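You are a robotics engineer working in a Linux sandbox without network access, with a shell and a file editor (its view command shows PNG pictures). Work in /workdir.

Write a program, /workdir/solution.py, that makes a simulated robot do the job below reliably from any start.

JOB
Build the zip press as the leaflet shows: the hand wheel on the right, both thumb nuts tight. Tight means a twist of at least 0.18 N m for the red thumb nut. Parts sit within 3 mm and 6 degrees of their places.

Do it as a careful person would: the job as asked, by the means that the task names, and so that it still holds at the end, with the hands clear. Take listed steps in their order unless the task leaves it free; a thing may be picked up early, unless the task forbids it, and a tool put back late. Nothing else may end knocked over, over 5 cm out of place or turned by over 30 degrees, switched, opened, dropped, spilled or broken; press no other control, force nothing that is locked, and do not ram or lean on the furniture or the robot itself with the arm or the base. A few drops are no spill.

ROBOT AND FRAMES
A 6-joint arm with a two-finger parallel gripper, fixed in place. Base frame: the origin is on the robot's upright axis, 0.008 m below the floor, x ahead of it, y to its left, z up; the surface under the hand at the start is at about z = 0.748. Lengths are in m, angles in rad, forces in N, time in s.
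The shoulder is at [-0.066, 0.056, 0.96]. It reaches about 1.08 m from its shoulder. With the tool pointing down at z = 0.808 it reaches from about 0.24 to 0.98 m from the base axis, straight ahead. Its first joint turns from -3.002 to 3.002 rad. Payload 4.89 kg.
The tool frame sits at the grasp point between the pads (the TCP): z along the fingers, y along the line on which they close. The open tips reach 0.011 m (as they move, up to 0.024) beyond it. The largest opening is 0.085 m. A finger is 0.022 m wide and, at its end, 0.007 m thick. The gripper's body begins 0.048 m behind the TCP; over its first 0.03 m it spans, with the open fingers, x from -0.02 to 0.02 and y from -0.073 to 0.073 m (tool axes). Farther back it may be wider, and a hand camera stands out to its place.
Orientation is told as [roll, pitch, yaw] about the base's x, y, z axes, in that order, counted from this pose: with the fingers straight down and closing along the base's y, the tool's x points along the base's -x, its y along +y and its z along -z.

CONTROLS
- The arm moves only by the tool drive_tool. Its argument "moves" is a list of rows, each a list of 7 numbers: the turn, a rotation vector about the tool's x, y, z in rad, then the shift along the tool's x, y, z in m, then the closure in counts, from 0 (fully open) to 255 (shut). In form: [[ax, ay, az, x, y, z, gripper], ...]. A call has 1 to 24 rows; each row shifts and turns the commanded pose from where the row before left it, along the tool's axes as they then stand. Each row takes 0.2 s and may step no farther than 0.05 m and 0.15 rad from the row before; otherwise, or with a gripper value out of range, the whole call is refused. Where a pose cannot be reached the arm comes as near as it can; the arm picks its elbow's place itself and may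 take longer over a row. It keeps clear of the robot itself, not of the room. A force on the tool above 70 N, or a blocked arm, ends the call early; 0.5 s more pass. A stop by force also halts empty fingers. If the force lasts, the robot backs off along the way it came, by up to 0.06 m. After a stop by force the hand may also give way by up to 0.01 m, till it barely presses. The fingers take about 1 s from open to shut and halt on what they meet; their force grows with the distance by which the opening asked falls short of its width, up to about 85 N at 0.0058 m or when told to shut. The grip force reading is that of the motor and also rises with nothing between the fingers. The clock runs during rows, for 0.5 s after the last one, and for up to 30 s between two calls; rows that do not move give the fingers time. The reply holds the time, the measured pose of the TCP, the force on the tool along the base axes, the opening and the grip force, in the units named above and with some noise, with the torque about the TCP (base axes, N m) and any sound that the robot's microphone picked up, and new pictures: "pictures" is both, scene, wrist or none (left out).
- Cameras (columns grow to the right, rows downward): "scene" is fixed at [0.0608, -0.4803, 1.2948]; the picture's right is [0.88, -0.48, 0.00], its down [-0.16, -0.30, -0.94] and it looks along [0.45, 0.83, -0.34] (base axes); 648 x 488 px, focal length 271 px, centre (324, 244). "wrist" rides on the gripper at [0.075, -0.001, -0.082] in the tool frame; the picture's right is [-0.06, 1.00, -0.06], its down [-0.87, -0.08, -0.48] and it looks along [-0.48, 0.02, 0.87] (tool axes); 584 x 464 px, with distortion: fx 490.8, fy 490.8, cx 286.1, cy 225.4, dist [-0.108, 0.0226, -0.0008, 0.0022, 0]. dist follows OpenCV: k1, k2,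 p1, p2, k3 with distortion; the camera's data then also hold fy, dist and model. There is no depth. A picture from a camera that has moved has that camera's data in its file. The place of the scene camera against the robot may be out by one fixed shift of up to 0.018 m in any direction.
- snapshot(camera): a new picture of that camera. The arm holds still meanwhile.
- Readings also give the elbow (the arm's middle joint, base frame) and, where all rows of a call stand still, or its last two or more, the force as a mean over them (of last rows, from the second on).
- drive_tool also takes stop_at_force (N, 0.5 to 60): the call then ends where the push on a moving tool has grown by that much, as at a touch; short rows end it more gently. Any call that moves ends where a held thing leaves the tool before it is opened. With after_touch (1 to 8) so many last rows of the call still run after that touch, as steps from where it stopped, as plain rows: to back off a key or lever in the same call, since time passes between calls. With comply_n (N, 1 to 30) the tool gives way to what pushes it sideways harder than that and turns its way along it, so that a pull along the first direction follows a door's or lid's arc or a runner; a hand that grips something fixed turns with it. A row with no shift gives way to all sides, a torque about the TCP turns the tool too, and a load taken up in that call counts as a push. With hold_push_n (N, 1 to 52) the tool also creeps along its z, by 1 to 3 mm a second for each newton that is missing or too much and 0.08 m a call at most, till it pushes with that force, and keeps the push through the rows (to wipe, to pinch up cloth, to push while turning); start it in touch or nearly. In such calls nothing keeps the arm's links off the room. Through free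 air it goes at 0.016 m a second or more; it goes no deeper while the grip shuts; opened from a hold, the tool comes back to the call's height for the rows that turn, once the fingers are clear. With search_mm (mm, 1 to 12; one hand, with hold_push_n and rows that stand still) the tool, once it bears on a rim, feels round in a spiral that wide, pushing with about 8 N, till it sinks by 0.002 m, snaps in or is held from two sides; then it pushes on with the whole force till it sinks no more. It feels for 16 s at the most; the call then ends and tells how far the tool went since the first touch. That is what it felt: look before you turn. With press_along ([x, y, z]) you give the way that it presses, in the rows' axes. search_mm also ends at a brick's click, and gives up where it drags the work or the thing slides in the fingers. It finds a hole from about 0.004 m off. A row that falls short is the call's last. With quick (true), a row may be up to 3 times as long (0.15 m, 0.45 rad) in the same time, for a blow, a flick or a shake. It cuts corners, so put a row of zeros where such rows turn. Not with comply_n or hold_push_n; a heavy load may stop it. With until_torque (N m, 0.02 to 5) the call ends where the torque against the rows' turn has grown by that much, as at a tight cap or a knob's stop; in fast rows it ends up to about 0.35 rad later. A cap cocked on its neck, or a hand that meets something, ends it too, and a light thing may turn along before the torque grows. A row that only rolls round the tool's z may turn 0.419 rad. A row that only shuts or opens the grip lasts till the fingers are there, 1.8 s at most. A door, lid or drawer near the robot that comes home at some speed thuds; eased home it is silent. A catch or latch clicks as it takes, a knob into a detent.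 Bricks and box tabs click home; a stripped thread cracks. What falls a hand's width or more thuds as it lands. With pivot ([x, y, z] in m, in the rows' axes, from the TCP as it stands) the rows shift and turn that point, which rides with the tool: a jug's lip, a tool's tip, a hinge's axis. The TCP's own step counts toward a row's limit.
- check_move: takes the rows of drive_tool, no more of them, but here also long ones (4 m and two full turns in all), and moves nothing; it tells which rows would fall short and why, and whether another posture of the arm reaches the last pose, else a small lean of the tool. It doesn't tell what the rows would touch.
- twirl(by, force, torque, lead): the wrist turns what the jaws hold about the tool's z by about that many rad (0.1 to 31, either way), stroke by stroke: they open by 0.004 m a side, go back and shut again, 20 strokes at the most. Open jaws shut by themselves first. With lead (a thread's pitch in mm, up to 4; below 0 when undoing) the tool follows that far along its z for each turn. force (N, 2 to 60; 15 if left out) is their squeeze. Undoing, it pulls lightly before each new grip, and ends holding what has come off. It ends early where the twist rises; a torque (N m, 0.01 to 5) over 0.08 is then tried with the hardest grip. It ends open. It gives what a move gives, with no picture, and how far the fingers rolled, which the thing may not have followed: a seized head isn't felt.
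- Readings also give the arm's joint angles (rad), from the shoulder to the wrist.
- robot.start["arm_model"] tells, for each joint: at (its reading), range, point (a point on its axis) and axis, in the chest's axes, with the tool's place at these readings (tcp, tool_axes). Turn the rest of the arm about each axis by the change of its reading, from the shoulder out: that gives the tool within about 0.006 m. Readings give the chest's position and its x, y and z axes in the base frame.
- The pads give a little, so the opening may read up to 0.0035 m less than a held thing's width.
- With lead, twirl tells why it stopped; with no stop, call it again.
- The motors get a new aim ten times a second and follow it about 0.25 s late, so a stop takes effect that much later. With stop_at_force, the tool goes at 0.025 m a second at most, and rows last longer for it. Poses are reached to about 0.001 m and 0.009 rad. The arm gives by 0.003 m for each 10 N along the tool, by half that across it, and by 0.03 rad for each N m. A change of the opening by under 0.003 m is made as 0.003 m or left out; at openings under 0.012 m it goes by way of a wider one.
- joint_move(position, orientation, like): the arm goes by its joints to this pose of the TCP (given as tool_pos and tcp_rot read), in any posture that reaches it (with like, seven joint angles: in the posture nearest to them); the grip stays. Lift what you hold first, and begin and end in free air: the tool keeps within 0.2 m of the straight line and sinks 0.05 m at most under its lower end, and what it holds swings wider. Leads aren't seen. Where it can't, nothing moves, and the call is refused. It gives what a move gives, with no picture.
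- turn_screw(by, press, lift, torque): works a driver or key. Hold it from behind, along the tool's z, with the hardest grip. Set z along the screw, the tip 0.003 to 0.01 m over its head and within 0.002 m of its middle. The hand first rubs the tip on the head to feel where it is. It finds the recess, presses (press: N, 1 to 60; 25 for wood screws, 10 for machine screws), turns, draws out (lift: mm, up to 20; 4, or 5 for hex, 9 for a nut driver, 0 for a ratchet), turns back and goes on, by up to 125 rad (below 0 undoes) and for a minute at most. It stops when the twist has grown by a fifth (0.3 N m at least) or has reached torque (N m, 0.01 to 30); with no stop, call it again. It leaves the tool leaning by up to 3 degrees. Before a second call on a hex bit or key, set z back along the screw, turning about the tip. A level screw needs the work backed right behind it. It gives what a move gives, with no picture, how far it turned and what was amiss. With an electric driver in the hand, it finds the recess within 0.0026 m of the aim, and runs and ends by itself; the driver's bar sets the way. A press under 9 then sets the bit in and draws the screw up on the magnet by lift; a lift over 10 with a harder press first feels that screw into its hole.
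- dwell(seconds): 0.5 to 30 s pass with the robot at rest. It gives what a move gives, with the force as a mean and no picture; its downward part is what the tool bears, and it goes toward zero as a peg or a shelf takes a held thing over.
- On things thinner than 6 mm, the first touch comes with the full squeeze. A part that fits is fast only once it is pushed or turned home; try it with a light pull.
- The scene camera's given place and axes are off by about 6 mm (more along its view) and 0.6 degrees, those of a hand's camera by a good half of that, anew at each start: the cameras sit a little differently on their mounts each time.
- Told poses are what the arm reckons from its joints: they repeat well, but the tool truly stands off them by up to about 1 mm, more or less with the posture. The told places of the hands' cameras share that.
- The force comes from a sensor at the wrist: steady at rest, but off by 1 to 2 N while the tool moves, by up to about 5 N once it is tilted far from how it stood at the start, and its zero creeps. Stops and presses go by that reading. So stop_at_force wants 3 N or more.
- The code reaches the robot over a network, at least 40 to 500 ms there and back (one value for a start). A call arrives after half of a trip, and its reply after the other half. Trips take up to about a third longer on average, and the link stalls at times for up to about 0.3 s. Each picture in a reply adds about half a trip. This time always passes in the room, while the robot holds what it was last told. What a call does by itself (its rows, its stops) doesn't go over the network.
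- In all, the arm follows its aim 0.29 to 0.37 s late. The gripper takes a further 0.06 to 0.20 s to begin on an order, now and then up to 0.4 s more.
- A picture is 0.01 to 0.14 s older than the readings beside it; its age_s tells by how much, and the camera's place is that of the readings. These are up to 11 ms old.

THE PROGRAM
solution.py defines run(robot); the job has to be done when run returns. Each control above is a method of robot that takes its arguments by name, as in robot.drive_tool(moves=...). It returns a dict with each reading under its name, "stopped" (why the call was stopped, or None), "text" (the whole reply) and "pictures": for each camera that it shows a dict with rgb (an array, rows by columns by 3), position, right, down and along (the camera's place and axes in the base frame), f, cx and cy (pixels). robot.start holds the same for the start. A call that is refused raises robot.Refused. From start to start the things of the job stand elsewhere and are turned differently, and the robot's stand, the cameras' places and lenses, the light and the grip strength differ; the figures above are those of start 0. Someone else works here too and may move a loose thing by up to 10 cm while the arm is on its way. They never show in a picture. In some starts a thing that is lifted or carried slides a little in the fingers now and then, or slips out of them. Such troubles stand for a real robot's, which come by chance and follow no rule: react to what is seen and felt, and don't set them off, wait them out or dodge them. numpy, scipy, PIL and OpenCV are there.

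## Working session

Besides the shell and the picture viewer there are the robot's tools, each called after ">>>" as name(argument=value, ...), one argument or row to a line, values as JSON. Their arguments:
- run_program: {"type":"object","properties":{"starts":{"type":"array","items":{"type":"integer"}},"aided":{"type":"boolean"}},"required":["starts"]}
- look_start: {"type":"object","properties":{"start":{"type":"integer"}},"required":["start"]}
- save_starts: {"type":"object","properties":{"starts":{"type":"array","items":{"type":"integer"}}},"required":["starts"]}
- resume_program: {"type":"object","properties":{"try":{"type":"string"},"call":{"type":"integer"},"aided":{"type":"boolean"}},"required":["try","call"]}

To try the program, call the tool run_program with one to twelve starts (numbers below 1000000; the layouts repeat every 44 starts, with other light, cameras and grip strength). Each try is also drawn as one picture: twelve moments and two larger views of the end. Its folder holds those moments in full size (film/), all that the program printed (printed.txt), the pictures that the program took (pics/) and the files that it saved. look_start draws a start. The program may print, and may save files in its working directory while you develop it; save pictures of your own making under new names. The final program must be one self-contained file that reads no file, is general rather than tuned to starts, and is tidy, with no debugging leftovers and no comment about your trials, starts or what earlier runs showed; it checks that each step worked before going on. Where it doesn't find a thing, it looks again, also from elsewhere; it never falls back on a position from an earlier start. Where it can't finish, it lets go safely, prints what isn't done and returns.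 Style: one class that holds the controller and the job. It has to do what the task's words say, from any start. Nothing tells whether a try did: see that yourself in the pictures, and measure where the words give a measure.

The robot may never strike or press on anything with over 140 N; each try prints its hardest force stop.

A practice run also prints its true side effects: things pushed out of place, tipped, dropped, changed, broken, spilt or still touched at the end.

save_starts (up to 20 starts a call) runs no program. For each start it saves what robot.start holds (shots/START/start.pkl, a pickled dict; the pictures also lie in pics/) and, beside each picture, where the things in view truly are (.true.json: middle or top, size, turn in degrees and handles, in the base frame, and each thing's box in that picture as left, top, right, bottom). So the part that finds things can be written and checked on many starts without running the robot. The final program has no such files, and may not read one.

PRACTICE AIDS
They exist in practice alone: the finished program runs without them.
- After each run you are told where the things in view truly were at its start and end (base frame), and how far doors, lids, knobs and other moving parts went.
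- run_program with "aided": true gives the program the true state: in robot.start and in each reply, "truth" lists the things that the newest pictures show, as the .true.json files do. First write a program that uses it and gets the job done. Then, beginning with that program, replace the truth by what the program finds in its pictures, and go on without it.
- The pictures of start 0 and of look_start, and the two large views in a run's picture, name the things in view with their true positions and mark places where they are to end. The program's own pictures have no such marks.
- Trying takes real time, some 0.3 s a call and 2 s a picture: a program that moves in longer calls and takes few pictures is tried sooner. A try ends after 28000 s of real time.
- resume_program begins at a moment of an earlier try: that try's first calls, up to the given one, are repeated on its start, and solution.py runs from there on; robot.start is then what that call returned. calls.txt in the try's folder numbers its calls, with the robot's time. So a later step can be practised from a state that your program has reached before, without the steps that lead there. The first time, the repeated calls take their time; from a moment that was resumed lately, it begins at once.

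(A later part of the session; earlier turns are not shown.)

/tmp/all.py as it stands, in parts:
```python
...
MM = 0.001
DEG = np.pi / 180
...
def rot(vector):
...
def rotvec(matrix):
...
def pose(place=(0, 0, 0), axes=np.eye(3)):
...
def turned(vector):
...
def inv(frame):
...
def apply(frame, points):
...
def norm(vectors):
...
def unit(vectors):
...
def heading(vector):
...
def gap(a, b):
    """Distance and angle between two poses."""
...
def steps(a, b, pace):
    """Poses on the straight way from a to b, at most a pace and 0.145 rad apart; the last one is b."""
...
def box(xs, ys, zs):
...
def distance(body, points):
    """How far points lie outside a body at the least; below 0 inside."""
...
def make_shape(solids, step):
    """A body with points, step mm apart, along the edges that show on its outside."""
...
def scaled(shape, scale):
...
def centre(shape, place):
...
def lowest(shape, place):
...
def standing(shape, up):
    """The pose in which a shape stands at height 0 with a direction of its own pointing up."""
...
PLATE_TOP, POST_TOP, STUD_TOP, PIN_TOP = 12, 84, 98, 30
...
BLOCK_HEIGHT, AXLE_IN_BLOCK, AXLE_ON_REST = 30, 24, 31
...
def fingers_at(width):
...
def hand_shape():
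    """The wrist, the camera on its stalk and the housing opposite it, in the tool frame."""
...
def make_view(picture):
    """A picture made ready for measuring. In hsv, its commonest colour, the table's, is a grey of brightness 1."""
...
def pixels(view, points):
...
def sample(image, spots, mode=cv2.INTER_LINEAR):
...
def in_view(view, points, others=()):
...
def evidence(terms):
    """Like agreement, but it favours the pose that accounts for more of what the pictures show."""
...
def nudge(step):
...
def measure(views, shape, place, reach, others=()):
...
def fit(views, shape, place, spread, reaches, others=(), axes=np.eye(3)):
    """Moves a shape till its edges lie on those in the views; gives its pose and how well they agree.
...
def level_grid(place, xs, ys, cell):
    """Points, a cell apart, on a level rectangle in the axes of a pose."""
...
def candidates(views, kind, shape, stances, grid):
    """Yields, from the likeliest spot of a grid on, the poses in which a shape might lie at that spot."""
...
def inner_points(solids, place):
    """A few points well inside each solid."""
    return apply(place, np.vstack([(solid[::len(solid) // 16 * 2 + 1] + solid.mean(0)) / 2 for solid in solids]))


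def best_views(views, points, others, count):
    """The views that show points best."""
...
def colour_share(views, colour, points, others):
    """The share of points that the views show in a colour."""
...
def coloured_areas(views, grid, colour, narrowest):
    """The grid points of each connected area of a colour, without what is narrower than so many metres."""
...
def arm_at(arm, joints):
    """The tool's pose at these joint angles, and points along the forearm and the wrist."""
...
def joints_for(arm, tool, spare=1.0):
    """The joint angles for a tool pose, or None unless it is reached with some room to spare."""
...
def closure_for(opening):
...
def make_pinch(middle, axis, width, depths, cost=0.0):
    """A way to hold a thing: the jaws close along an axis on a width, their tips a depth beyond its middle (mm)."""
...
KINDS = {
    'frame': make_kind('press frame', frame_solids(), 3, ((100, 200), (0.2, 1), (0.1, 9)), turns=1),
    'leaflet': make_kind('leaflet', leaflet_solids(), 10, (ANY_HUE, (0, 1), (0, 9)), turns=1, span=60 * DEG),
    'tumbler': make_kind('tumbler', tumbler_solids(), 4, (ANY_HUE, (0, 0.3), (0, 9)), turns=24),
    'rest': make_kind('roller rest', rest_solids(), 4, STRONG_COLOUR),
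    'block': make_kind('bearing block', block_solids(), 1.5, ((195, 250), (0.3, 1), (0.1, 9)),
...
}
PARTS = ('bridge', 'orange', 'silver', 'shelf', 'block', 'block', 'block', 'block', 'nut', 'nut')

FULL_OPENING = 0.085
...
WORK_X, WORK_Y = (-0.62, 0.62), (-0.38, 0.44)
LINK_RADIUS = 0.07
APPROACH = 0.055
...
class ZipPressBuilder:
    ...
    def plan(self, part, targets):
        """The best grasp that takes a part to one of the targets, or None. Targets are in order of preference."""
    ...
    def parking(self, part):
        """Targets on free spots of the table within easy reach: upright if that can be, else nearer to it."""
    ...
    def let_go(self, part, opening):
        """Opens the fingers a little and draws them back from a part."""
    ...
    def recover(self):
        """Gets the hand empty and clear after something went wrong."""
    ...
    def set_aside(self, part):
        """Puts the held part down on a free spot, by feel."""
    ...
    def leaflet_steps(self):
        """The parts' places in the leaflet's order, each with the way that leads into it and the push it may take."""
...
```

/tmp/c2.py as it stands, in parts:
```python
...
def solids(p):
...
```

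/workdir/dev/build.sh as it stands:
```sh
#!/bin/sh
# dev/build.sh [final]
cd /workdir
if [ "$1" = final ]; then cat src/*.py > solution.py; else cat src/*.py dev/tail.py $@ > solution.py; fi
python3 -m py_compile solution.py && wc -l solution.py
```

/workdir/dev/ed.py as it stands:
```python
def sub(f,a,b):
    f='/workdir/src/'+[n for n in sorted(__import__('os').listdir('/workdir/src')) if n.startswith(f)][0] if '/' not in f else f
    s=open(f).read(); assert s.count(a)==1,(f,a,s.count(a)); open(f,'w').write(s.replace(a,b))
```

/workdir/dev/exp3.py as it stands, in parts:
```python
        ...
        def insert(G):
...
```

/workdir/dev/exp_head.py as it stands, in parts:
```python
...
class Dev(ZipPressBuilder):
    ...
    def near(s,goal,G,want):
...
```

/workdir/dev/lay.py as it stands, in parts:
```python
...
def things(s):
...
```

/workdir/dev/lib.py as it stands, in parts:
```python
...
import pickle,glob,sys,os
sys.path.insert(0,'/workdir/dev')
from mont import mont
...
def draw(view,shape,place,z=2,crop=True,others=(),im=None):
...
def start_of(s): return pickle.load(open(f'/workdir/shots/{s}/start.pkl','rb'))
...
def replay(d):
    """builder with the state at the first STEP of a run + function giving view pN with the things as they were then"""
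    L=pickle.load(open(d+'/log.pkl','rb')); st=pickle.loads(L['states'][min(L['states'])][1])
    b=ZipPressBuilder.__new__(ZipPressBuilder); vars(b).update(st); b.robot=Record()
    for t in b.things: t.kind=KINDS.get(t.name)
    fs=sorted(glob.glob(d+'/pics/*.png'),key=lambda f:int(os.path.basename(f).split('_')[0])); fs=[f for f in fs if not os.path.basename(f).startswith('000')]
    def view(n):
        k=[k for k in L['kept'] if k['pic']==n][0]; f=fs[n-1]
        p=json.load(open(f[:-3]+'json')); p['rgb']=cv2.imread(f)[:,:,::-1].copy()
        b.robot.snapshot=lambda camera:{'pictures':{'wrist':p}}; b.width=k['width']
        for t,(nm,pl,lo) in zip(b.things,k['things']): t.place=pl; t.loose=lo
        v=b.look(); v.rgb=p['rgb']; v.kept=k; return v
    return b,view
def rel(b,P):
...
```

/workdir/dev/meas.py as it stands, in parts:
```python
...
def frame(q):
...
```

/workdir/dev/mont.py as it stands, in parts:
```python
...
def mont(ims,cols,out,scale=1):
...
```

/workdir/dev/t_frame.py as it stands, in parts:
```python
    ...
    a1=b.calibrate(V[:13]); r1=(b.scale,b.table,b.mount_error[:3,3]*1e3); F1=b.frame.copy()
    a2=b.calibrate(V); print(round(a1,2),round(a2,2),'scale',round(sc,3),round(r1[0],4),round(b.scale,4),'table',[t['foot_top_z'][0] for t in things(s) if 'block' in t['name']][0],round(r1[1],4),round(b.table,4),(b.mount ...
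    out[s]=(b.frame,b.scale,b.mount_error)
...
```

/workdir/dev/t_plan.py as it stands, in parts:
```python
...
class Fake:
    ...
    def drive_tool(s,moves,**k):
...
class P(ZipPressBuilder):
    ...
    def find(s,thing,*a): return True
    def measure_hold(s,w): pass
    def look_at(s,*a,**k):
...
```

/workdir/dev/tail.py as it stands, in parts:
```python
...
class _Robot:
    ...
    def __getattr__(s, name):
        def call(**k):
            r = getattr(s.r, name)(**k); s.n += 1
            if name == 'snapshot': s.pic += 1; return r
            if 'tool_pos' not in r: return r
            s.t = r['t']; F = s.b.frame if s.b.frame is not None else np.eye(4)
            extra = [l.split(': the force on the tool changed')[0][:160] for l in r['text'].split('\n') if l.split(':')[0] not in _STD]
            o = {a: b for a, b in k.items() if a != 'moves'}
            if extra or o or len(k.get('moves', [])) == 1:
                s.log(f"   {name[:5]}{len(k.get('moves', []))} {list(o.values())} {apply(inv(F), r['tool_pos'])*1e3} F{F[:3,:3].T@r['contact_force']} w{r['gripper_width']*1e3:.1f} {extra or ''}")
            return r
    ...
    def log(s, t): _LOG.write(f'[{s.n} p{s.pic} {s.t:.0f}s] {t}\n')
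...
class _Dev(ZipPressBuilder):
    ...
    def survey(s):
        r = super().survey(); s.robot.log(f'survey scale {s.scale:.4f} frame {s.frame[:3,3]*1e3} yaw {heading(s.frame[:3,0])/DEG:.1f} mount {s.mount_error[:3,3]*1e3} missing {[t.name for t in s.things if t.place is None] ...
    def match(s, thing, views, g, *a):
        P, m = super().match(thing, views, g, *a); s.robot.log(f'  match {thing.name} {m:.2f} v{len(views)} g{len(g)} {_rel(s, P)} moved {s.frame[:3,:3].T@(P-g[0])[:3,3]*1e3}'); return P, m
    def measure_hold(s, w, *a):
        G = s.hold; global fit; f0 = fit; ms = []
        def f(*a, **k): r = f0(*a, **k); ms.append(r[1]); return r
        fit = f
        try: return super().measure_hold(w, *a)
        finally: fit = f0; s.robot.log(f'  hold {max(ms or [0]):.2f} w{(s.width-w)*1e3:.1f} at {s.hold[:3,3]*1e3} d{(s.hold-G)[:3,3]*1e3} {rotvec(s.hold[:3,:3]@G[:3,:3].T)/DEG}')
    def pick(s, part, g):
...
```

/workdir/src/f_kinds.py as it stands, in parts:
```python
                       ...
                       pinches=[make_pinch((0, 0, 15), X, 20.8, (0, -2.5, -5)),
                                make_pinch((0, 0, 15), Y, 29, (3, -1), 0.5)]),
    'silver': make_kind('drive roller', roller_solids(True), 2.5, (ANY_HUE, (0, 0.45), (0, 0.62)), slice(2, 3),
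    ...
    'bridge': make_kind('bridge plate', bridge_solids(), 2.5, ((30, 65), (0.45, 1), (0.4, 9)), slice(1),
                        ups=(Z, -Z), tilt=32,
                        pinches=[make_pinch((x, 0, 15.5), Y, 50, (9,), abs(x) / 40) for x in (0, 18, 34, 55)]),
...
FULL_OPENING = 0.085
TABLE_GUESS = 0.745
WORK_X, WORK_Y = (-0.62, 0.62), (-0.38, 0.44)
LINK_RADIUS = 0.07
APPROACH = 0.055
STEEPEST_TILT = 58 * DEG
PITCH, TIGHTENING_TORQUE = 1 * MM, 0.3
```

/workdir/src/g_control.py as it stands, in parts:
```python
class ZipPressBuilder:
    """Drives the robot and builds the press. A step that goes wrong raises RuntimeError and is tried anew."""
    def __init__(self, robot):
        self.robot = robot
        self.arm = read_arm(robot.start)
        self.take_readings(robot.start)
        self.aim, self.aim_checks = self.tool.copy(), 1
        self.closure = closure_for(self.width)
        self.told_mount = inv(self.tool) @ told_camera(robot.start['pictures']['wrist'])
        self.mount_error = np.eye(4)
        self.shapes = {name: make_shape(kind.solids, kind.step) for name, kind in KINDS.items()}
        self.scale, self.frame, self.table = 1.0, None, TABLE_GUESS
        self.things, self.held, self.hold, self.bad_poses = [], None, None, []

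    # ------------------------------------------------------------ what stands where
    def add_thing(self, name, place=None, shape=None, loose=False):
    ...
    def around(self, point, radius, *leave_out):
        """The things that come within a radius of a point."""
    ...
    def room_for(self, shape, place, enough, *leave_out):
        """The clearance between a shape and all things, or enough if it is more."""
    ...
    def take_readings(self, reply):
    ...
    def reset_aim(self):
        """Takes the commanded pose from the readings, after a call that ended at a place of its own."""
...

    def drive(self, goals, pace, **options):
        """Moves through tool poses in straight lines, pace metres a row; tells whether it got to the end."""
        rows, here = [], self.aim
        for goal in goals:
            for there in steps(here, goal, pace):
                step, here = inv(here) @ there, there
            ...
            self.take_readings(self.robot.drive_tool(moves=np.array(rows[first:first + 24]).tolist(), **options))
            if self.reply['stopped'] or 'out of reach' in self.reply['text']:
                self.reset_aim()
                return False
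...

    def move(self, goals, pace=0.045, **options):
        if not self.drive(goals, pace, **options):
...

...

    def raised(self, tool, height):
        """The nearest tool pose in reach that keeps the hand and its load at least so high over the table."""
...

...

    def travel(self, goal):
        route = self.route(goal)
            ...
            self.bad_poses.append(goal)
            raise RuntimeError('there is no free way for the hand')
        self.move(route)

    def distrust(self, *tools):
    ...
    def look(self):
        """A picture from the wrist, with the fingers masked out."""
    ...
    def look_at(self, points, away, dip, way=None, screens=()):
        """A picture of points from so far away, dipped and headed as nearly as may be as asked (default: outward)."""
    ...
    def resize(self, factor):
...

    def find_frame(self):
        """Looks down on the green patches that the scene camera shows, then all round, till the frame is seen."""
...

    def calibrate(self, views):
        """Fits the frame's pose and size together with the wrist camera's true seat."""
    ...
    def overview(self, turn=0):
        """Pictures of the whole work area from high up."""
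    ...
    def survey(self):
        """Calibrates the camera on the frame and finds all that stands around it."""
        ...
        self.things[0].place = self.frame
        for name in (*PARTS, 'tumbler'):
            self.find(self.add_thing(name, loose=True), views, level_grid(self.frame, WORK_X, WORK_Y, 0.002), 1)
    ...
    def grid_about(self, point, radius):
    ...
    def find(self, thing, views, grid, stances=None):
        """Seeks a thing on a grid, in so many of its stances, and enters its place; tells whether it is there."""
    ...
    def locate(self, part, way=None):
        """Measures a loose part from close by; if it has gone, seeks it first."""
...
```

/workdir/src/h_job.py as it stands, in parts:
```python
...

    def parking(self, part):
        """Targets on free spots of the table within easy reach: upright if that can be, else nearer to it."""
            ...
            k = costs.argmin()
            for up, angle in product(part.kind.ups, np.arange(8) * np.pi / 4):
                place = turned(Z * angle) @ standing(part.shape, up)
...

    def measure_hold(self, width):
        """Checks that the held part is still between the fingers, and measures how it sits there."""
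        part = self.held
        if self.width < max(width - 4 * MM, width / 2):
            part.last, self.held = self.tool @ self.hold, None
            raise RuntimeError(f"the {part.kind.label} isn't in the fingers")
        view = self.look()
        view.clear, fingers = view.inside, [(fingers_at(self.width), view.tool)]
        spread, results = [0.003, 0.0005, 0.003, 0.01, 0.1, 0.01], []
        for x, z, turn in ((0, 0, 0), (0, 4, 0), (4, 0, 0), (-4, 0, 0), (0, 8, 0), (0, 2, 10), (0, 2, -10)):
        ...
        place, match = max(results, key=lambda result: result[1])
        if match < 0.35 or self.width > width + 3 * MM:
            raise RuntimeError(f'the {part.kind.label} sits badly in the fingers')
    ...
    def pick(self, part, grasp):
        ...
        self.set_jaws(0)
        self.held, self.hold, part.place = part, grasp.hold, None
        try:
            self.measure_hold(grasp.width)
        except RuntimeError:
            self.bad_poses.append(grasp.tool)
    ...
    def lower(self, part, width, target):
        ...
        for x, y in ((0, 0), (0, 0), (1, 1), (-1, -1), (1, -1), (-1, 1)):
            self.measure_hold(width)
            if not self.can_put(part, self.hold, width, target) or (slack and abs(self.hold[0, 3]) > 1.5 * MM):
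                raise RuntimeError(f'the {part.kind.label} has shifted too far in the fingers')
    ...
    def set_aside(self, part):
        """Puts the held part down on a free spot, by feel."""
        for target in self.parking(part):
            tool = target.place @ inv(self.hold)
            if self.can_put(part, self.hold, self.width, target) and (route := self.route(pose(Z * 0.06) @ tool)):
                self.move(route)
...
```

```bash
cd /workdir && grep -h "survey scale" runs/014*/log.txt | sed 's/.*mount//' ; grep -h "  hold" runs/014*/log.txt | python3 -c "
import sys,re
for l in sys.stdin:
    a=re.findall(r'\[([^\]]*)\]',l); d=[abs(float(x)) for x in a[2].split()]; r=[abs(float(x)) for x in a[3].split()]
    if max(d)>2 or max(r)>2.1: print(l.strip())
"; python3 - <<'E'
import sys; sys.path.insert(0,'/workdir/dev')
from ed import sub
s=open('/workdir/src/g_control.py').read()
a=s.index("    def find_frame(self):"); b=s.index("    def calibrate(self")
sub('g',s[a:b],'''    def outlooks(self):
        """Yields a picture of the scene camera, then pictures all round from where the hand is."""
        yield make_view(self.robot.snapshot(camera='scene')['pictures']['scene'])
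        above = self.raised(self.home, 0.42)
        for turn in (0, 80, 160, -80, -160):
            if route := self.route(above @ turned(Z * turn * DEG)):
                self.move(route)
                yield self.look()

    def frame_in(self, view, spot):
        """Seeks the frame near a spot in a view from above, and enters its pose and size; tells whether it is there."""
        kind, shape, eye = KINDS['frame'], self.shapes['frame'], view.camera[:3, 3]
        fits = [(None, 0)]
        for height in (-0.045, -0.015, 0.015):
            grid = level_grid(pose(np.r_[spot[:2], self.table + height]), (-0.3, 0.3), (-0.3, 0.3), 0.003)
            for poses in islice(candidates([view], kind, shape, [np.eye(4)], grid), 2):
                fits += [fit([view], shape, place @ flip, [0.02, 0.02, 0.02, 0, 0, 0.2], (12, 9, 9, 6, 4, 3))
                         for place in poses[:2] for flip in (np.eye(4), pose(-0.04 * Y, rot(Z * np.pi)))]
        place, match = max(fits, key=lambda result: result[1])
        if match < 0.45 or in_view(view, apply(place, shape.points)).mean() < 0.7:
            return False
        factor = (eye[2] - self.table) / (eye[2] - place[2, 3])
        self.frame = pose(eye + factor * (place[:3, 3] - eye), place[:3, :3])
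        self.resize(factor)
        return True

    def find_frame(self):
        """Looks down on dark green patches of about the frame's size till one is the frame; gives that view."""
        foot = np.r_[self.arm.base[:2], self.table]
        grid = level_grid(pose(foot + 0.015 * Z), (-1, 1), (-1, 1), 0.005)
        for outlook in self.outlooks():
            areas = [area for area in coloured_areas([outlook], grid, KINDS['frame'].colour, 0.02)
                     if 0.4 < norm(area.mean(0) - foot) < 0.95]
            areas.sort(key=lambda area: abs(np.log(len(area) * grid.cell ** 2 / FRAME_AREA))
                       + 2 * np.median(sample(outlook.hsv, pixels(outlook, area))[:, 2]))
            for area in areas[:2]:
                view = self.look_at(area.mean(0), 0.5, 75)
                if view and self.frame_in(view, area.mean(0)):
                    return view
        raise RuntimeError('the press frame is nowhere to be seen')

''')
sub('f',"TABLE_GUESS = 0.745\n","TABLE_GUESS = 0.745\nFRAME_AREA = 0.018\n")
sub('g',"""        self.aim, self.aim_checks = self.tool.copy(), 1
        self.closure = closure_for""","""        self.home, self.aim, self.aim_checks = self.tool, self.tool.copy(), 1
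        self.closure = closure_for""")
sub('g',"""        self.things, self.held, self.hold, self.bad_poses = [], None, None, []
""","""        self.things, self.bad_poses = [], []
        self.held, self.hold, self.held_width = None, None, 0
""")
sub('g',"""            if self.reply['stopped'] or 'out of reach' in self.reply['text']:
""","""            self.check_load()
            if self.reply['stopped'] or 'out of reach' in self.reply['text']:
""")
sub('g','''    def drive(self, goals, pace, **options):''','''    def check_load(self):
        """Notices from the readings when the held part has gone."""
        part = self.held
        if part and ('left the tool' in self.reply['text'] or self.width < 0.4 * self.held_width):
            part.last, self.held = self.tool @ self.hold, None
            self.reset_aim()
            raise RuntimeError(f"the {part.kind.label} isn't in the fingers")

    def drive(self, goals, pace, **options):''')
sub('g',"""            raise RuntimeError('there is no free way for the hand')
        self.move(route)""","""            raise RuntimeError('there is no free way for the hand')
        self.move(route, CARRYING_PACE if self.held else FREE_PACE)""")
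sub('g',"def move(self, goals, pace=0.045, **options):","def move(self, goals, pace=FREE_PACE, **options):")
sub('f',"APPROACH = 0.055\n","APPROACH = 0.055\nFREE_PACE, CARRYING_PACE = 0.045, 0.025\n")
sub('h','''    def measure_hold(self, width):
        """Checks that the held part is still between the fingers, and measures how it sits there."""
        part = self.held
        if self.width < max(width - 4 * MM, width / 2):
            part.last, self.held = self.tool @ self.hold, None
            raise RuntimeError(f"the {part.kind.label} isn't in the fingers")
        view = self.look()
''','''    def measure_hold(self):
        """Measures how the held part sits between the fingers."""
        part, view = self.held, self.look()
''')
sub('h',"if match < 0.35 or self.width > width + 3 * MM:","if match < 0.35 or not -4 * MM < self.width - self.held_width < 3 * MM:")
sub('h',"""        self.held, self.hold, part.place = part, grasp.hold, None
        try:
            self.measure_hold(grasp.width)
""","""        self.held, self.hold, self.held_width, part.place = part, grasp.hold, grasp.width, None
        try:
            self.check_load()
            self.measure_hold()
""")
sub('h',"            self.measure_hold(width)\n","            self.measure_hold()\n")
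sub('h','''        part = self.held
        if part and self.width < 1.5 * MM:
            part.last, self.held = self.tool @ self.hold, None
        self.drive([self.raised(self.aim, 0.13)], 0.005, stop_at_force=25)
        if self.held:
            self.set_aside(part)
''','''        lifted = self.drive([self.raised(self.aim, 0.13)], 0.005, stop_at_force=20)
        if self.held and lifted:
            self.set_aside(self.held)
        elif self.held:
            self.let_go(self.held, self.width + 8 * MM)
''')
sub('h','''        for target in self.parking(part):
            tool = target.place @ inv(self.hold)
''','''        for target in self.parking(part) + self.parking(part, [-self.hold[2, :3]]):
            tool = target.place @ inv(self.hold)
''')
sub('h',"""                self.move(route)
                self.drive([pose(-Z * 0.01)""","""                self.move(route, CARRYING_PACE)
                self.drive([pose(-Z * 0.01)""")
sub('h',"    def parking(self, part):","    def parking(self, part, ups=None):")
sub('h',"product(part.kind.ups, np.arange(8)","product(ups or part.kind.ups, np.arange(8)")
sub('f',"ups=(Z, -Z), tilt=32,","ups=(Z, (0, 11.5, 16), -Z), tilt=32,")
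sub('f',"""make_pinch((0, 0, 15), Y, 29, (3, -1), 0.5)]),""","""make_pinch((0, 0, 15), Y, 29, (3, -1), 0.5),
                                make_pinch((0, 0, 15), Z, 30, (3, -1), 1)]),""")
sub('/workdir/dev/tail.py',"def measure_hold(s, w, *a):\n        G = s.hold;","def measure_hold(s, *a):\n        w = s.held_width; G = s.hold;")
sub('/workdir/dev/tail.py',"super().measure_hold(w, *a)","super().measure_hold(*a)")
E
cat > dev/x_drop.py <<'E'


# ======== experiment: how dropped parts land (data only) ========
_NAME = dict(block='blue', silver='silver', orange='orange', bridge='yellow', nut='red', shelf='white')
def _build(s):
    s.survey(); rng = np.random.default_rng(int(s.frame[0, 3] * 1e6)); data = []; used = []
    for t in s.leaflet_steps():
        try:
            part = [p for p in s.things if p.name == t.name and p.place is not None and not any(p is u for u in used)][0]; used.append(part)
            s.locate(part)
            g = s.plan(part, [t]) or s.plan(part, s.parking(part))
            s.pick(part, g); before = part.last
            route = s.route(pose(g.target.way[0]) @ g.target.place @ inv(s.hold)); pts = []; here = s.aim
            for r in route: pts += steps(here, r, CARRYING_PACE); here = r
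            k = rng.integers(1, min(len(pts), 16)); rows = []; here = s.aim
            for i, there in enumerate(pts[:k + 2]):
                st, here = inv(here) @ there, there; rows.append([*map(float, rotvec(st[:3, :3])), *map(float, st[:3, 3]), 255 if i < k else closure_for(min(g.width + .02, .085))])
            s.take_readings(s.robot.drive_tool(moves=rows)); s.reset_aim(); part.last = s.tool @ s.hold; s.held = None
        except Exception as e:
            s.robot.log(f'TROUBLE {e!r}')
            try: s.recover()
            except RuntimeError: pass
            if part.place is not None: continue
        spot = np.r_[centre(part.shape, part.last)[:2], s.table]; out = heading(spot - s.arm.base); p0 = s.robot.pic; truth = []
        snap = s.robot.r.snapshot
        V = []
        for turn, dip in ((-70, 65), (0, 90), (70, 65)):
            V.append(s.look_at(spot, .4, dip, out + turn * DEG)); truth += s.robot.truth
        s.robot.snapshot(camera='scene'); truth += s.robot.truth
        known = [centre(p.shape, p.place) for p in s.things if p.name == part.name and p.place is not None]
        mine = [x for x in truth if x['name'].startswith(_NAME[part.name]) and all(norm(np.array(x['centre']) - c) > .012 for c in known)]
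        if not mine: s.robot.log(f'DROP {part.name} unseen'); continue
        x = min(mine, key=lambda x: norm(np.array(x['centre']) - spot)); c = np.array(x['centre']); p1 = s.robot.pic
        W = [s.look_at(c, .25, 65, heading(c - s.arm.base) + turn * DEG) for turn in (70, 0, -70)] if c[2] > s.table else []
        ok = s.find(part, [v for v in V if v], s.grid_about(spot, .22))
        err = norm(centre(part.shape, part.place) - c) * 1e3 if ok else -1
        s.robot.log(f"DROP {part.name} row {k}/{len(pts)} from {apply(inv(s.frame), spot)[:2]*1e3} to {apply(inv(s.frame), c)*1e3} tilt {x['tilt']} found {ok} err {err:.0f}")
        data.append(dict(name=part.name, index=[i for i, p in enumerate(s.things) if p is part][0], far=list(range(p0 + 1, p1)), near=list(range(p1 + 1, s.robot.pic + 1)), truth=x, spot=spot))
        if not ok: s.add_thing('carton', pose(c), make_shape([box(*[(-d * 500, d * 500) for d in (max(x['size']),) * 2 + (x['foot_top_z'][1] - x['foot_top_z'][0],)])], 8))
        pickle.dump(data, open('drops.pkl', 'wb'))
_Dev.build = _build
E
python3 - <<'E'
import sys; sys.path.insert(0,'/workdir/dev')
from ed import sub
sub('/workdir/dev/tail.py',"if name == 'snapshot': s.pic += 1; return r","if name == 'snapshot': s.pic += 1; s.truth = r.get('truth'); s.truth = s.truth['things'] if isinstance(s.truth, dict) else s.truth; return r")
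E
python3 dev/t_plan.py 0 && dev/build.sh dev/x_drop.py
```

```text
 [3.5 3.4 4.2] missing []
 [ 2.1 -1.4 -2.5] missing []
 [-4.3 -3.1 -7.5] missing ['tumbler']
 [ 1.4 -1.5 -1.6] missing []
 [-2.7 -1.5 -9.6] missing []
 [-0.3 -1.4 -4.1] missing []
 [-2.5 -1.6 -0.8] missing []
[165 p56 334s]   hold 0.86 w0.1 at [-0.6 -0.  34.8] d[0.2 0.  7.1] [-0.1  0.4  0.2]
[99 p37 182s]   hold 0.66 w0.0 at [-2.2 -0.3 40. ] d[-2.2 -0.3  1. ] [-0.1 -0.8  0.3]Traceback (most recent call last):
  File "/workdir/dev/t_plan.py", line 33, in <module>
    b=world(s); t=time.time(); b.build(); print(s,b.log,'sim',round(b.robot.t),'cpu',round(time.time()-t),flush=True)
                               ~~~~~~~^^
  File "/tmp/all.py", line 1366, in build
    while job and self.persist(job[0].label, lambda: self.advance(job[0]), 12):
                  ~~~~~~~~~~~~^^^^^^^^^^^^^^^^^^^^^^^^^^^^^^^^^^^^^^^^^^^^^^^^
  File "/tmp/all.py", line 1349, in persist
    if action():
       ~~~~~~^^
  File "/tmp/all.py", line 1366, in <lambda>
    while job and self.persist(job[0].label, lambda: self.advance(job[0]), 12):
                                                     ~~~~~~~~~~~~^^^^^^^^
  File "/tmp/all.py", line 1333, in advance
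    self.pick(part, grasp)
    ~~~~~~~~~^^^^^^^^^^^^^
  File "/workdir/dev/t_plan.py", line 26, in pick
    s.robot.hw=g.width; s.log+=f" {part.name[:3]}{'' if g.target.final else '>PARK'}({angle_between(g.tool[:3,2],-Z)/DEG:.0f},{g.cost:.1f},{s.room_to_take(part,g)*1e3:.0f})"; super().pick(part,g)
                                                                                                                                                                               ~~~~~~~~~~~~^^^^^^^^
  File "/tmp/all.py", line 1188, in pick
    self.measure_hold()
    ~~~~~~~~~~~~~~~~~^^
TypeError: P.measure_hold() missing 1 required positional argument: 'w'
```

```bash
cd /workdir && sed -i 's/def measure_hold(s,w): pass/def measure_hold(s): pass/' dev/t_plan.py && python3 dev/t_plan.py 0 && dev/build.sh dev/x_drop.py
```

```text
The zip press is built.
0  blo(0,0.1,10) blo(0,0.2,7) bri>PARK(0,0.9,7) sil(0,0.4,10) blo(0,0.1,10) blo(0,0.1,10) ora(0,0.4,10) bri(0,0.2,10) nut(0,0.2,10) nut(0,0.2,10) she(0,0.2,10) sim 321 cpu 6
1470 solution.py
```

>>> run_program(
  starts=[47,54],
  aided=true,
)

```text
start 47: the program ran to its end; ended at 506 s after 239 calls; force stops 0; side effects: press bridge was dropped, not set down; picture: runs/015_start47/film.png
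truly, at the start (base frame, m): blue bearing block middle [0.71, 0.438, 0.747], turned 66.0 degrees; blue bearing block middle [0.556, 0.78, 0.747], turned 121.0 degrees; blue bearing block middle [0.379, 0.563, 0.747], turned -71.0 degrees; blue bearing block middle [0.434, 0.469, 0.747], turned -13.0 degrees; silver drive roller middle [0.779, 0.311, 0.762], turned -48.0 degrees; orange rubber roller middle [0.457, 0.614, 0.762], turned -57.0 degrees; yellow bridge plate middle [0.611, 0.184, 0.742], turned -73.0 degrees; white feed shelf middle [0.567, 0.554, 0.753], turned 46.0 degrees; red thumb nut middle [0.575, 0.684, 0.74], turned 72.0 degrees; red thumb nut middle [0.436, 0.761, 0.74], turned -157.0 degrees
truly, at the end (base frame, m): 
[] cpu 45
frame [630.7 397.9 732.4] -46.2 0.939

start 54: the program ran to its end; ended at 522 s after 234 calls; force stops 0; side effects: press block was dropped, not set down; picture: runs/015_start54/film.png
truly, at the start (base frame, m): blue bearing block middle [0.67, 0.236, 0.759], turned 173.0 degrees; blue bearing block middle [0.499, 0.46, 0.759], turned 9.0 degrees; blue bearing block middle [0.306, 0.67, 0.759], turned 165.0 degrees; blue bearing block middle [0.46, 0.543, 0.759], turned 78.0 degrees; silver drive roller middle [0.726, 0.072, 0.775], turned -60.0 degrees; orange rubber roller middle [0.304, 0.478, 0.775], turned -28.0 degrees; yellow bridge plate middle [0.83, 0.254, 0.754], turned -41.0 degrees; white feed shelf middle [0.469, 0.061, 0.766], turned -114.0 degrees; red thumb nut middle [0.627, 0.392, 0.753], turned 80.0 degrees; red thumb nut middle [0.408, 0.598, 0.753], turned -105.0 degrees; wooden roller rest middle [0.303, 0.477, 0.761], turned -28.0 degrees; tumbler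 middle [0.23, 0.334, 0.791], turned -75.0 degrees
truly, at the end (base frame, m): 
[] cpu 44
frame [556.5 316.2 744.8] -48.5 0.977
```

```bash
cd /workdir && grep -h "DROP\|TROUBLE" runs/015*/log.txt | cut -c1-170
```

```text
[60 p29 127s] DROP block row 9/14 from [-40.5  18.8] to [13.1 87.5  9.6] tilt 90 found True err 1
[68 p31 147s] TROUBLE RuntimeError("the bearing block isn't in the fingers")
[91 p41 195s] DROP silver row 4/14 from [118.  36.] to [166.8  44.2  29.6] tilt 169 found True err 1
[113 p51 239s] DROP block row 4/18 from [-244.4  -47.4] to [-257.9 -104.3    9.6] tilt 90 found True err 1
[135 p61 284s] DROP block row 3/20 from [-160.1  -76.5] to [-272.8 -135.7   13.6] tilt 90 found True err 0
[157 p71 330s] DROP orange row 3/26 from [-249.1   26.4] to [-273.9   17.7   33.6] tilt 79 found True err 5
[179 p81 376s] DROP bridge row 3/16 from [ 122.4 -133.2] to [ 138.5 -184.9    9.6] tilt 0 found True err 1
[201 p91 420s] DROP nut row 12/28 from [-226.9   94.3] to [-209.1  128.7    7.6] tilt 180 found False err -1
[223 p101 470s] DROP nut unseen
[239 p108 506s] DROP shelf unseen
[46 p21 106s] TROUBLE RuntimeError("the bearing block isn't in the fingers")
[69 p31 157s] DROP block row 9/16 from [-5.7 24.5] to [-24.1  76.7  14.2] tilt 0 found True err 251
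[91 p41 204s] DROP silver row 6/20 from [204.5  -8.8] to [250.8 -27.6  43.2] tilt 24 found False err -1
[113 p51 255s] DROP block row 9/15 from [-101.    26.9] to [-97.3  57.3  10.2] tilt 90 found True err 75
[135 p61 305s] DROP block row 12/32 from [-225.1   77. ] to [-297.5   -4.6   10.2] tilt 90 found True err 209
[164 p74 368s] DROP orange row 1/21 from [-274.3  -72.9] to [-288.4  -83.4   30.2] tilt 11 found True err 1
[186 p84 415s] DROP bridge row 4/20 from [184.  144.6] to [192.7 226.7   9.2] tilt 180 found True err 1
[202 p91 450s] DROP nut unseen
[218 p98 483s] DROP nut unseen
[234 p105 521s] DROP shelf unseen
```

```bash
cd /workdir && python3 dev/pp.py runs/015_start47 4 0.66 - 69 89 99 106 && cp dev/m.png /tmp/m1.png && python3 dev/pp.py runs/015_start54 4 0.66 - 39 89 96 103 && python3 -c "
import cv2,numpy as np
a,b=cv2.imread('/tmp/m1.png'),cv2.imread('dev/m.png'); w=min(a.shape[1],b.shape[1])
cv2.imwrite('dev/m.png',np.vstack([a[:,:w],b[:,:w]]))"
```

```text
(no output)
```

View /workdir/dev/m.png

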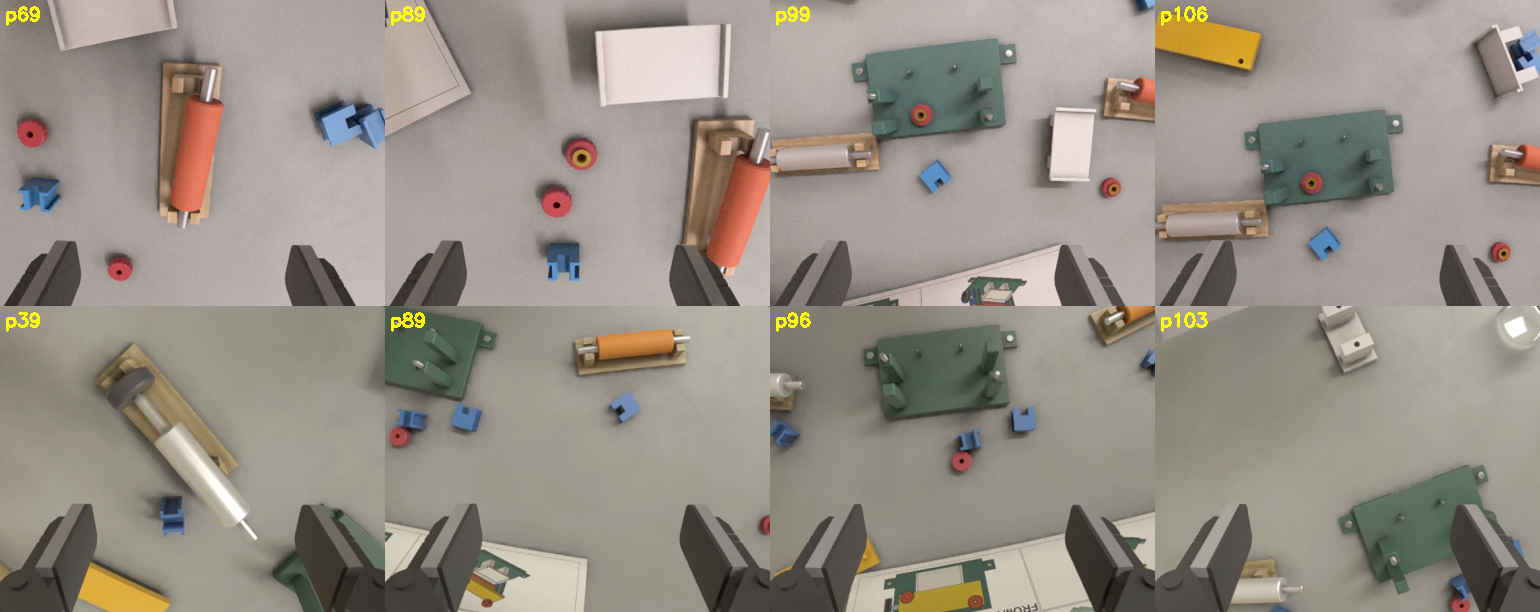

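```bash
cd /workdir && cp -r src old/src_v2 && python3 - <<'E'
import sys; sys.path.insert(0,'/workdir/dev')
from ed import sub
def between(f,a,b,new):
    s=open('/workdir/src/'+f).read(); i=s.index(a); j=s.index(b,i) if b else len(s); open('/workdir/src/'+f,'w').write(s[:i]+new+s[j:])
open('/workdir/dev/ed.py','a').write('''def between(f,a,b,new):
    f='/workdir/src/'+[n for n in sorted(__import__('os').listdir('/workdir/src')) if n.startswith(f)][0]
    s=open(f).read(); i=s.index(a); j=s.index(b,i) if b else len(s); open(f,'w').write(s[:i]+new+s[j:])
''')
between('g_control.py',"    def raised(self","    def travel(self",'''    def lifted(self, tool, rise):
        """A tool pose that is so much higher, drawn in toward the robot as far as its reach demands."""
        inward = unit((self.arm.base - tool[:3, 3]) * [1, 1, 0])
        poses = (pose(Z * rise + inward * shift) @ tool for shift in np.arange(0, 0.2, 0.005))
        return next((there for there in poses if joints_for(self.arm, there) is not None), pose(Z * rise) @ tool)

    def height_of(self, tool):
        """How high the hand and its load are over the table at a tool pose."""
        return min(lowest(fingers_at(0), tool), lowest(fingers_at(FULL_OPENING), tool), lowest(hand_shape(), tool),
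                   lowest(self.held.shape, tool @ self.hold) if self.held else np.inf) - self.table

    def raised(self, tool, height):
        return self.lifted(tool, max(height - self.height_of(tool), 0))

    def route(self, goal):
        """Tool poses that lead to a goal over everything on the way, or None. A load goes no higher than it must."""
        width = self.width if self.held else max(self.width, FULL_OPENING * (1 - self.closure / 255))
        floor = self.carrying_height if self.held else SAFE_HEIGHT

        def room(tool):
            load = self.room_for(self.held.shape, tool @ self.hold, 0.02) if self.held else 1
            return min(load, self.room(tool, width, enough=0.02))

        def at(tool, height):
            return self.lifted(tool, height - self.height_of(tool)) if self.held else self.raised(tool, height)

        first, last = (joints_for(self.arm, self.raised(tool, floor), 0) for tool in (self.aim, goal))
        if first is None or last is None:
            return None
        count = int(max(gap(self.aim, goal)[0] / (0.02 if self.held else 0.036), np.abs(last - first).max() / 0.12))
        line = [arm_at(self.arm, joints)[0] for joints in np.linspace(first, last, count + 2)]
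        heights = [next((height for height in np.arange(floor, 0.36, 0.015) if room(at(tool, height)) > 0.015), None)
                   for tool in line]
        if None in heights:
            return None
        over = [at(tool, max(heights[max(k - 1, 0):k + 2])) for k, tool in enumerate(line)]
        legs = ((over, 0.01), (steps(self.aim, over[0], 0.02), min(room(self.aim), 0.01) - MM),
                (steps(over[-1], goal, 0.02), min(room(goal), 0.01) - MM))
        if all(room(tool) > least for leg, least in legs for tool in leg):
            return over + [goal]
        return None

''')
sub('f',"APPROACH = 0.055\n","APPROACH, LIFT = 0.055, 0.02\nSAFE_HEIGHT = 0.12\n")
sub('g',"self.held, self.hold, self.held_width = None, None, 0","self.held, self.hold, self.held_width, self.carrying_height = None, None, 0, SAFE_HEIGHT")
between('g_control.py',"        for name in (*PARTS, 'tumbler'):",None,'''        self.find_loose_things(views)
        return True

    def find_loose_things(self, views):
        """Enters the parts and the tumbler. Glass is hard to see, so loads are carried low only if it is found."""
        grid = level_grid(self.frame, WORK_X, WORK_Y, 0.002)
        for name in (*PARTS, 'tumbler'):
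            thing = self.add_thing(name, loose=True)
            found = self.enter(thing, self.sightings(thing, views, [grid], self.stances(thing)[:1]), LIKELY)
            if found and name == 'tumbler':
                self.carrying_height = LIFT

    # ------------------------------------------------------------ finding loose things

    def grid_about(self, point, radius, height=0):
        middle = pose(np.r_[point[:2], self.table + height * MM * self.scale])
        return level_grid(middle, (-radius, radius), (-radius, radius), 0.002)

    def stances(self, thing):
        """The ways in which a thing can lie on a level top, the usual one first."""
        on_rest = [pose(Z * AXLE_ON_REST * MM * self.scale)] if thing.name in ROLLERS else []
        return on_rest + [standing(thing.shape, up) for up in thing.kind.ups]

    def is_vacant(self, thing, place):
        """Whether a thing could lie at a pose without being inside another."""
        points = inner_points(thing.shape.solids, place)
        return all(np.mean(distance(other.shape, apply(inv(other.place), points)) < 0) < 0.1
                   for other in self.around(points[0], 0.2, thing, thing.rest))

    def match(self, thing, views, guesses, spread=(0.005, 0.005, 0, 0, 0, 0.2)):
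        """A sighting: the pose, near one of the guesses, in which the views show a thing best, and how well they do."""
        screens = self.screens(centre(thing.shape, guesses[0]), thing)
        views = best_views(views, inner_points(thing.shape.solids, guesses[0]), screens, 3)
        place, match = max((fit(views, thing.shape, guess, spread, (9, 6, 4, 2), screens) for guess in guesses),
                           key=lambda result: evidence(measure(views, thing.shape, result[0], 2, screens)))
        points = inner_points(thing.shape.solids[thing.kind.tinted], place)
        return Record(place=place, match=match * min(1, colour_share(views, thing.kind.colour, points, screens) / 0.6))

    def match_askew(self, thing, views, seeds):
        """A sighting of a thing that may lean on others: poses scattered round the best ones so far are fitted."""
        chance, size = np.random.default_rng(0), norm(np.ptp(thing.shape.points, axis=0))
        middle = pose(centre(thing.shape, np.eye(4)))
        scatter = np.repeat([0.003 + 0.04 * size, 0.12 + 0.02 / size], 3)
        fits = [fit(views, thing.shape, seed, ANY_WAY, (20, 14, 9, 5, 2)) for seed in seeds]
        for share in (1, 1, 1, 0.7, 0.7, 0.4, 0.2):
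            fits.sort(key=lambda result: -result[1])
            if fits[0][1] < 0.75 or share < 0.3:
                for place in [place for place, _ in fits[:4]] * 4 + seeds * 3:
                    guess = place @ middle @ nudge(share * scatter * chance.normal(size=6)) @ inv(middle)
                    fits.append(fit(views, thing.shape, guess, ANY_WAY, (20, 14, 9, 5, 2)))
        place = max(fits, key=lambda result: result[1] * self.is_vacant(thing, result[0]))[0]
        flips = [place @ middle @ turned(axis * np.pi) @ inv(middle) for axis in (0 * Z, X, Y, Z)]
        return self.match(thing, views, flips, ANY_WAY)

    def sightings(self, thing, views, grids, stances=None):
        """What looks like a thing at the likeliest vacant spots of some grids, best first; ends at a certain one."""
        found = []
        for number, grid in enumerate(grids):
            spots = candidates(views, thing.kind, thing.shape, stances or self.stances(thing), grid)
            free = ([guess for guess in guesses if self.is_vacant(thing, guess)] for guesses in islice(spots, 40))
            for guesses in islice(filter(None, free), 2 if number else 5):
                sighting = self.match(thing, views, guesses)
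                if self.is_vacant(thing, sighting.place):
                    sighting.match += 0.1 * (thing.last is not None and gap(sighting.place, thing.last)[0] < 0.004)
                    if sighting.match > CERTAIN:
                        return [sighting]
                    found.append(sighting)
        return sorted(found, key=lambda sighting: -sighting.match)

    def enter(self, thing, sightings, needed):
        """Takes the first sighting as a thing's place if it is good enough; a roller at its rest's height is on it."""
        if not sightings or sightings[0].match < needed:
            return False
        place = sightings[0].place
        if thing.name in ROLLERS:
            level = unit(np.cross(Z, place[:3, 0]))
            place = pose(place[:3, 3], np.c_[place[:3, 0], level, np.cross(place[:3, 0], level)])
            rest = pose(-Z * AXLE_ON_REST * MM * self.scale) @ place
            if abs(rest[2, 3] - self.table) < 0.1 * MM and abs(rest[2, 0]) < 0.001:
                thing.rest = thing.rest or self.add_thing('rest', loose=True)
                thing.rest.place = rest
        thing.place = thing.last = place
        return True

    def check_others(self, views, part):
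        """Finds anew the loose things near a part that the views should show and don't."""
        for thing in self.around(part.place[:3, 3], 0.15, part):
            points = inner_points(thing.shape.solids, thing.place)
            screens = self.screens(points[0], thing)
            if not thing.loose or sum(in_view(view, points, screens).mean() for view in views) < 1:
                continue
            if self.match(thing, views, [thing.place], (0.001, 0.001, 0, 0, 0, 0.01)).match < LIKELY:
                found = self.enter(thing, self.sightings(thing, views, [self.grid_about(points.mean(0), 0.1)]), LIKELY)
                if not found and thing.name in PARTS:
                    thing.place = None

    def look_round(self, points, away, screens=()):
        """Pictures of points from three sides."""
        outward = heading(np.atleast_2d(points).mean(0) - self.arm.base)
        return [view for turn, dip in ((-80, 62), (0, 85), (80, 62))
                if (view := self.look_at(points, away, dip, outward + turn * DEG, screens))]

    def examine(self, part, hint):
        """Looks closely whether a part lies near a pose, level or askew, and enters its place if so."""
        points = inner_points(part.shape.solids, hint)
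        views = self.look_round(points, 0.27, self.screens(points[0], part))
        found = self.sightings(part, views, [self.grid_about(points.mean(0), 0.06, top) for top in (0, PLATE_TOP)])
        if not found or found[0].match < CERTAIN:
            askew = self.match_askew(part, views, [hint] + [sighting.place for sighting in found[:2]])
            askew.match -= 0.07
            found = sorted(found + [askew] * self.is_vacant(part, askew.place), key=lambda sighting: -sighting.match)
        if not self.enter(part, found, LIKELY):
            return False
        self.check_others(views, part)
        return True

    def searches(self, part):
        """Yields views and grids: round where a part was last, then of the whole table from two directions."""
        if part.last is not None:
            spot = np.r_[centre(part.shape, part.last)[:2], self.table]
            yield self.look_round(spot, 0.42), self.grid_about(spot, 0.22)
        for turn in (0, 60):
            yield self.overview(turn), level_grid(self.frame, WORK_X, WORK_Y, 0.0025)

    def seek(self, part):
        """Looks for a part that has gone, on the table and on the press; tells whether it is found."""
        part.place = None
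        on_press = [self.grid_about(self.frame[:3, 3], 0.12, height) for height in range(PLATE_TOP, STUD_TOP, 20)]
        for views, grid in self.searches(part):
            hints = self.sightings(part, views, [grid, *on_press])
            if any(self.examine(part, hint.place) for hint in hints[:2] if hint.match > 0.15):
                return True
        part.last = None
        return False

    def locate(self, part, way=None):
        """Measures a loose part from close by, and seeks it if it has gone."""
        if part.place is not None:
            points = inner_points(part.shape.solids, part.place)
            view = self.look_at(points, 0.25, 70, way, self.screens(points[0], part))
            if view is None:
                return
            found = self.sightings(part, [view], [self.grid_about(points.mean(0), 0.13)])
            if found and gap(found[0].place, part.place)[0] < 0.01 and self.enter(part, found, CERTAIN):
                self.check_others([view], part)
                return
            hint = max(found + [self.match(part, [view], [part.place])], key=lambda sighting: sighting.match)
            if self.examine(part, hint.place):
                return
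        if not self.seek(part):
            raise RuntimeError(f'the {part.kind.label} is nowhere to be seen')
''')
sub('f',"PARTS = (","ROLLERS = ('silver', 'orange')\nPARTS = (")
sub('f',"LINK_RADIUS =","LIKELY, CERTAIN = 0.46, 0.66\nANY_WAY = (0.01, 0.01, 0.01, 0.3, 0.3, 0.3)\nLINK_RADIUS =")
sub('d',"""[(solid[::len(solid) // 16 * 2 + 1] + solid.mean(0)) / 2 for solid in solids]))""","""[0.7 * solid[::len(solid) // 16 * 2 + 1] + 0.3 * solid.mean(0)
                                   for solid in solids]))""")
E
cat > dev/t_drop.py <<'E'
import sys; sys.path.insert(0,'dev')
from lib import *
import time
ims=[]
for d in sys.argv[1:]:
  L=pickle.load(open(d+'/log.pkl','rb'))
  b,view=replay(d)
  for D in pickle.load(open(d+'/drops.pkl','rb')):
    far=[view(n) for n in D['far']]; near=[view(n) for n in D['near']]; th=b.things[D['index']]; th.place=None; th.last=pose(D['spot']); t=time.time()
    on_press = [b.grid_about(b.frame[:3, 3], 0.12, height) for height in range(PLATE_TOP, STUD_TOP, 20)]
    H=b.sightings(th,far,[b.grid_about(D['spot'],.22),*on_press]); c=np.array(D['truth']['centre']); e=lambda P:norm(centre(th.shape,P)-c)*1e3
    line=f"{D['name']} p{D['far'][0]} tilt{D['truth']['tilt']} hints "+' '.join(f'{h.match:.2f}@{e(h.place):.0f}' for h in H[:4])+f' {time.time()-t:.0f}s'; t=time.time()
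    b.look_round=lambda *a:near; got=[]; ent=ZipPressBuilder.enter
    b.enter=lambda thing,S,n:(got.append((thing.name,[round(s.match,2) for s in S[:2]])),ent(b,thing,S,n))[1]
    H=[h for h in H[:2] if e(h.place)<60]
    if H and b.examine(th,H[0].place):
        line+=f' -> err{e(th.place):.0f} {rel(b,th.place)}'
        if got[0][1][0]<.75: ims+=[draw(v,th.shape,th.place,1.5)[:400,:400] for v in near[:2]]
    print(line,str(got).replace('np.float64',''),f'{time.time()-t:.0f}s',flush=True)
if ims: mont(ims,4,'dev/m.png')
E
python3 - <<'E'
import sys; sys.path.insert(0,'/workdir/dev')
from ed import sub
sub('/workdir/dev/lib.py',"""st=pickle.loads(L['states'][min(L['states'])][1])
    b=ZipPressBuilder.__new__(ZipPressBuilder); vars(b).update(st); b.robot=Record()
""","""b=ZipPressBuilder(Record(start=start_of(int(d.split('start')[1])%44)))
    vars(b).update(pickle.loads(L['states'][min(L['states'])][1])); b.robot=Record()
    b.shapes={n:scaled(make_shape(k.solids,k.step),b.scale if n in ('frame','rest',*PARTS) else 1) for n,k in KINDS.items()}
    for t in b.things: t.shape=t.shape if t.name in('carton','leaflet') else b.shapes[t.name]
""")
sub('/workdir/dev/tail.py',"r = super().survey(); ","r = super().survey(); s.states[s.robot.n] = ('survey', pickle.dumps({k: v for k, v in vars(s).items() if k not in ('robot', 'states')})); ")
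E
ls runs/015_start47
```

```text
calls.txt
drops.pkl
film
film.png
log.pkl
log.txt
pics
printed.txt
solution.py
```

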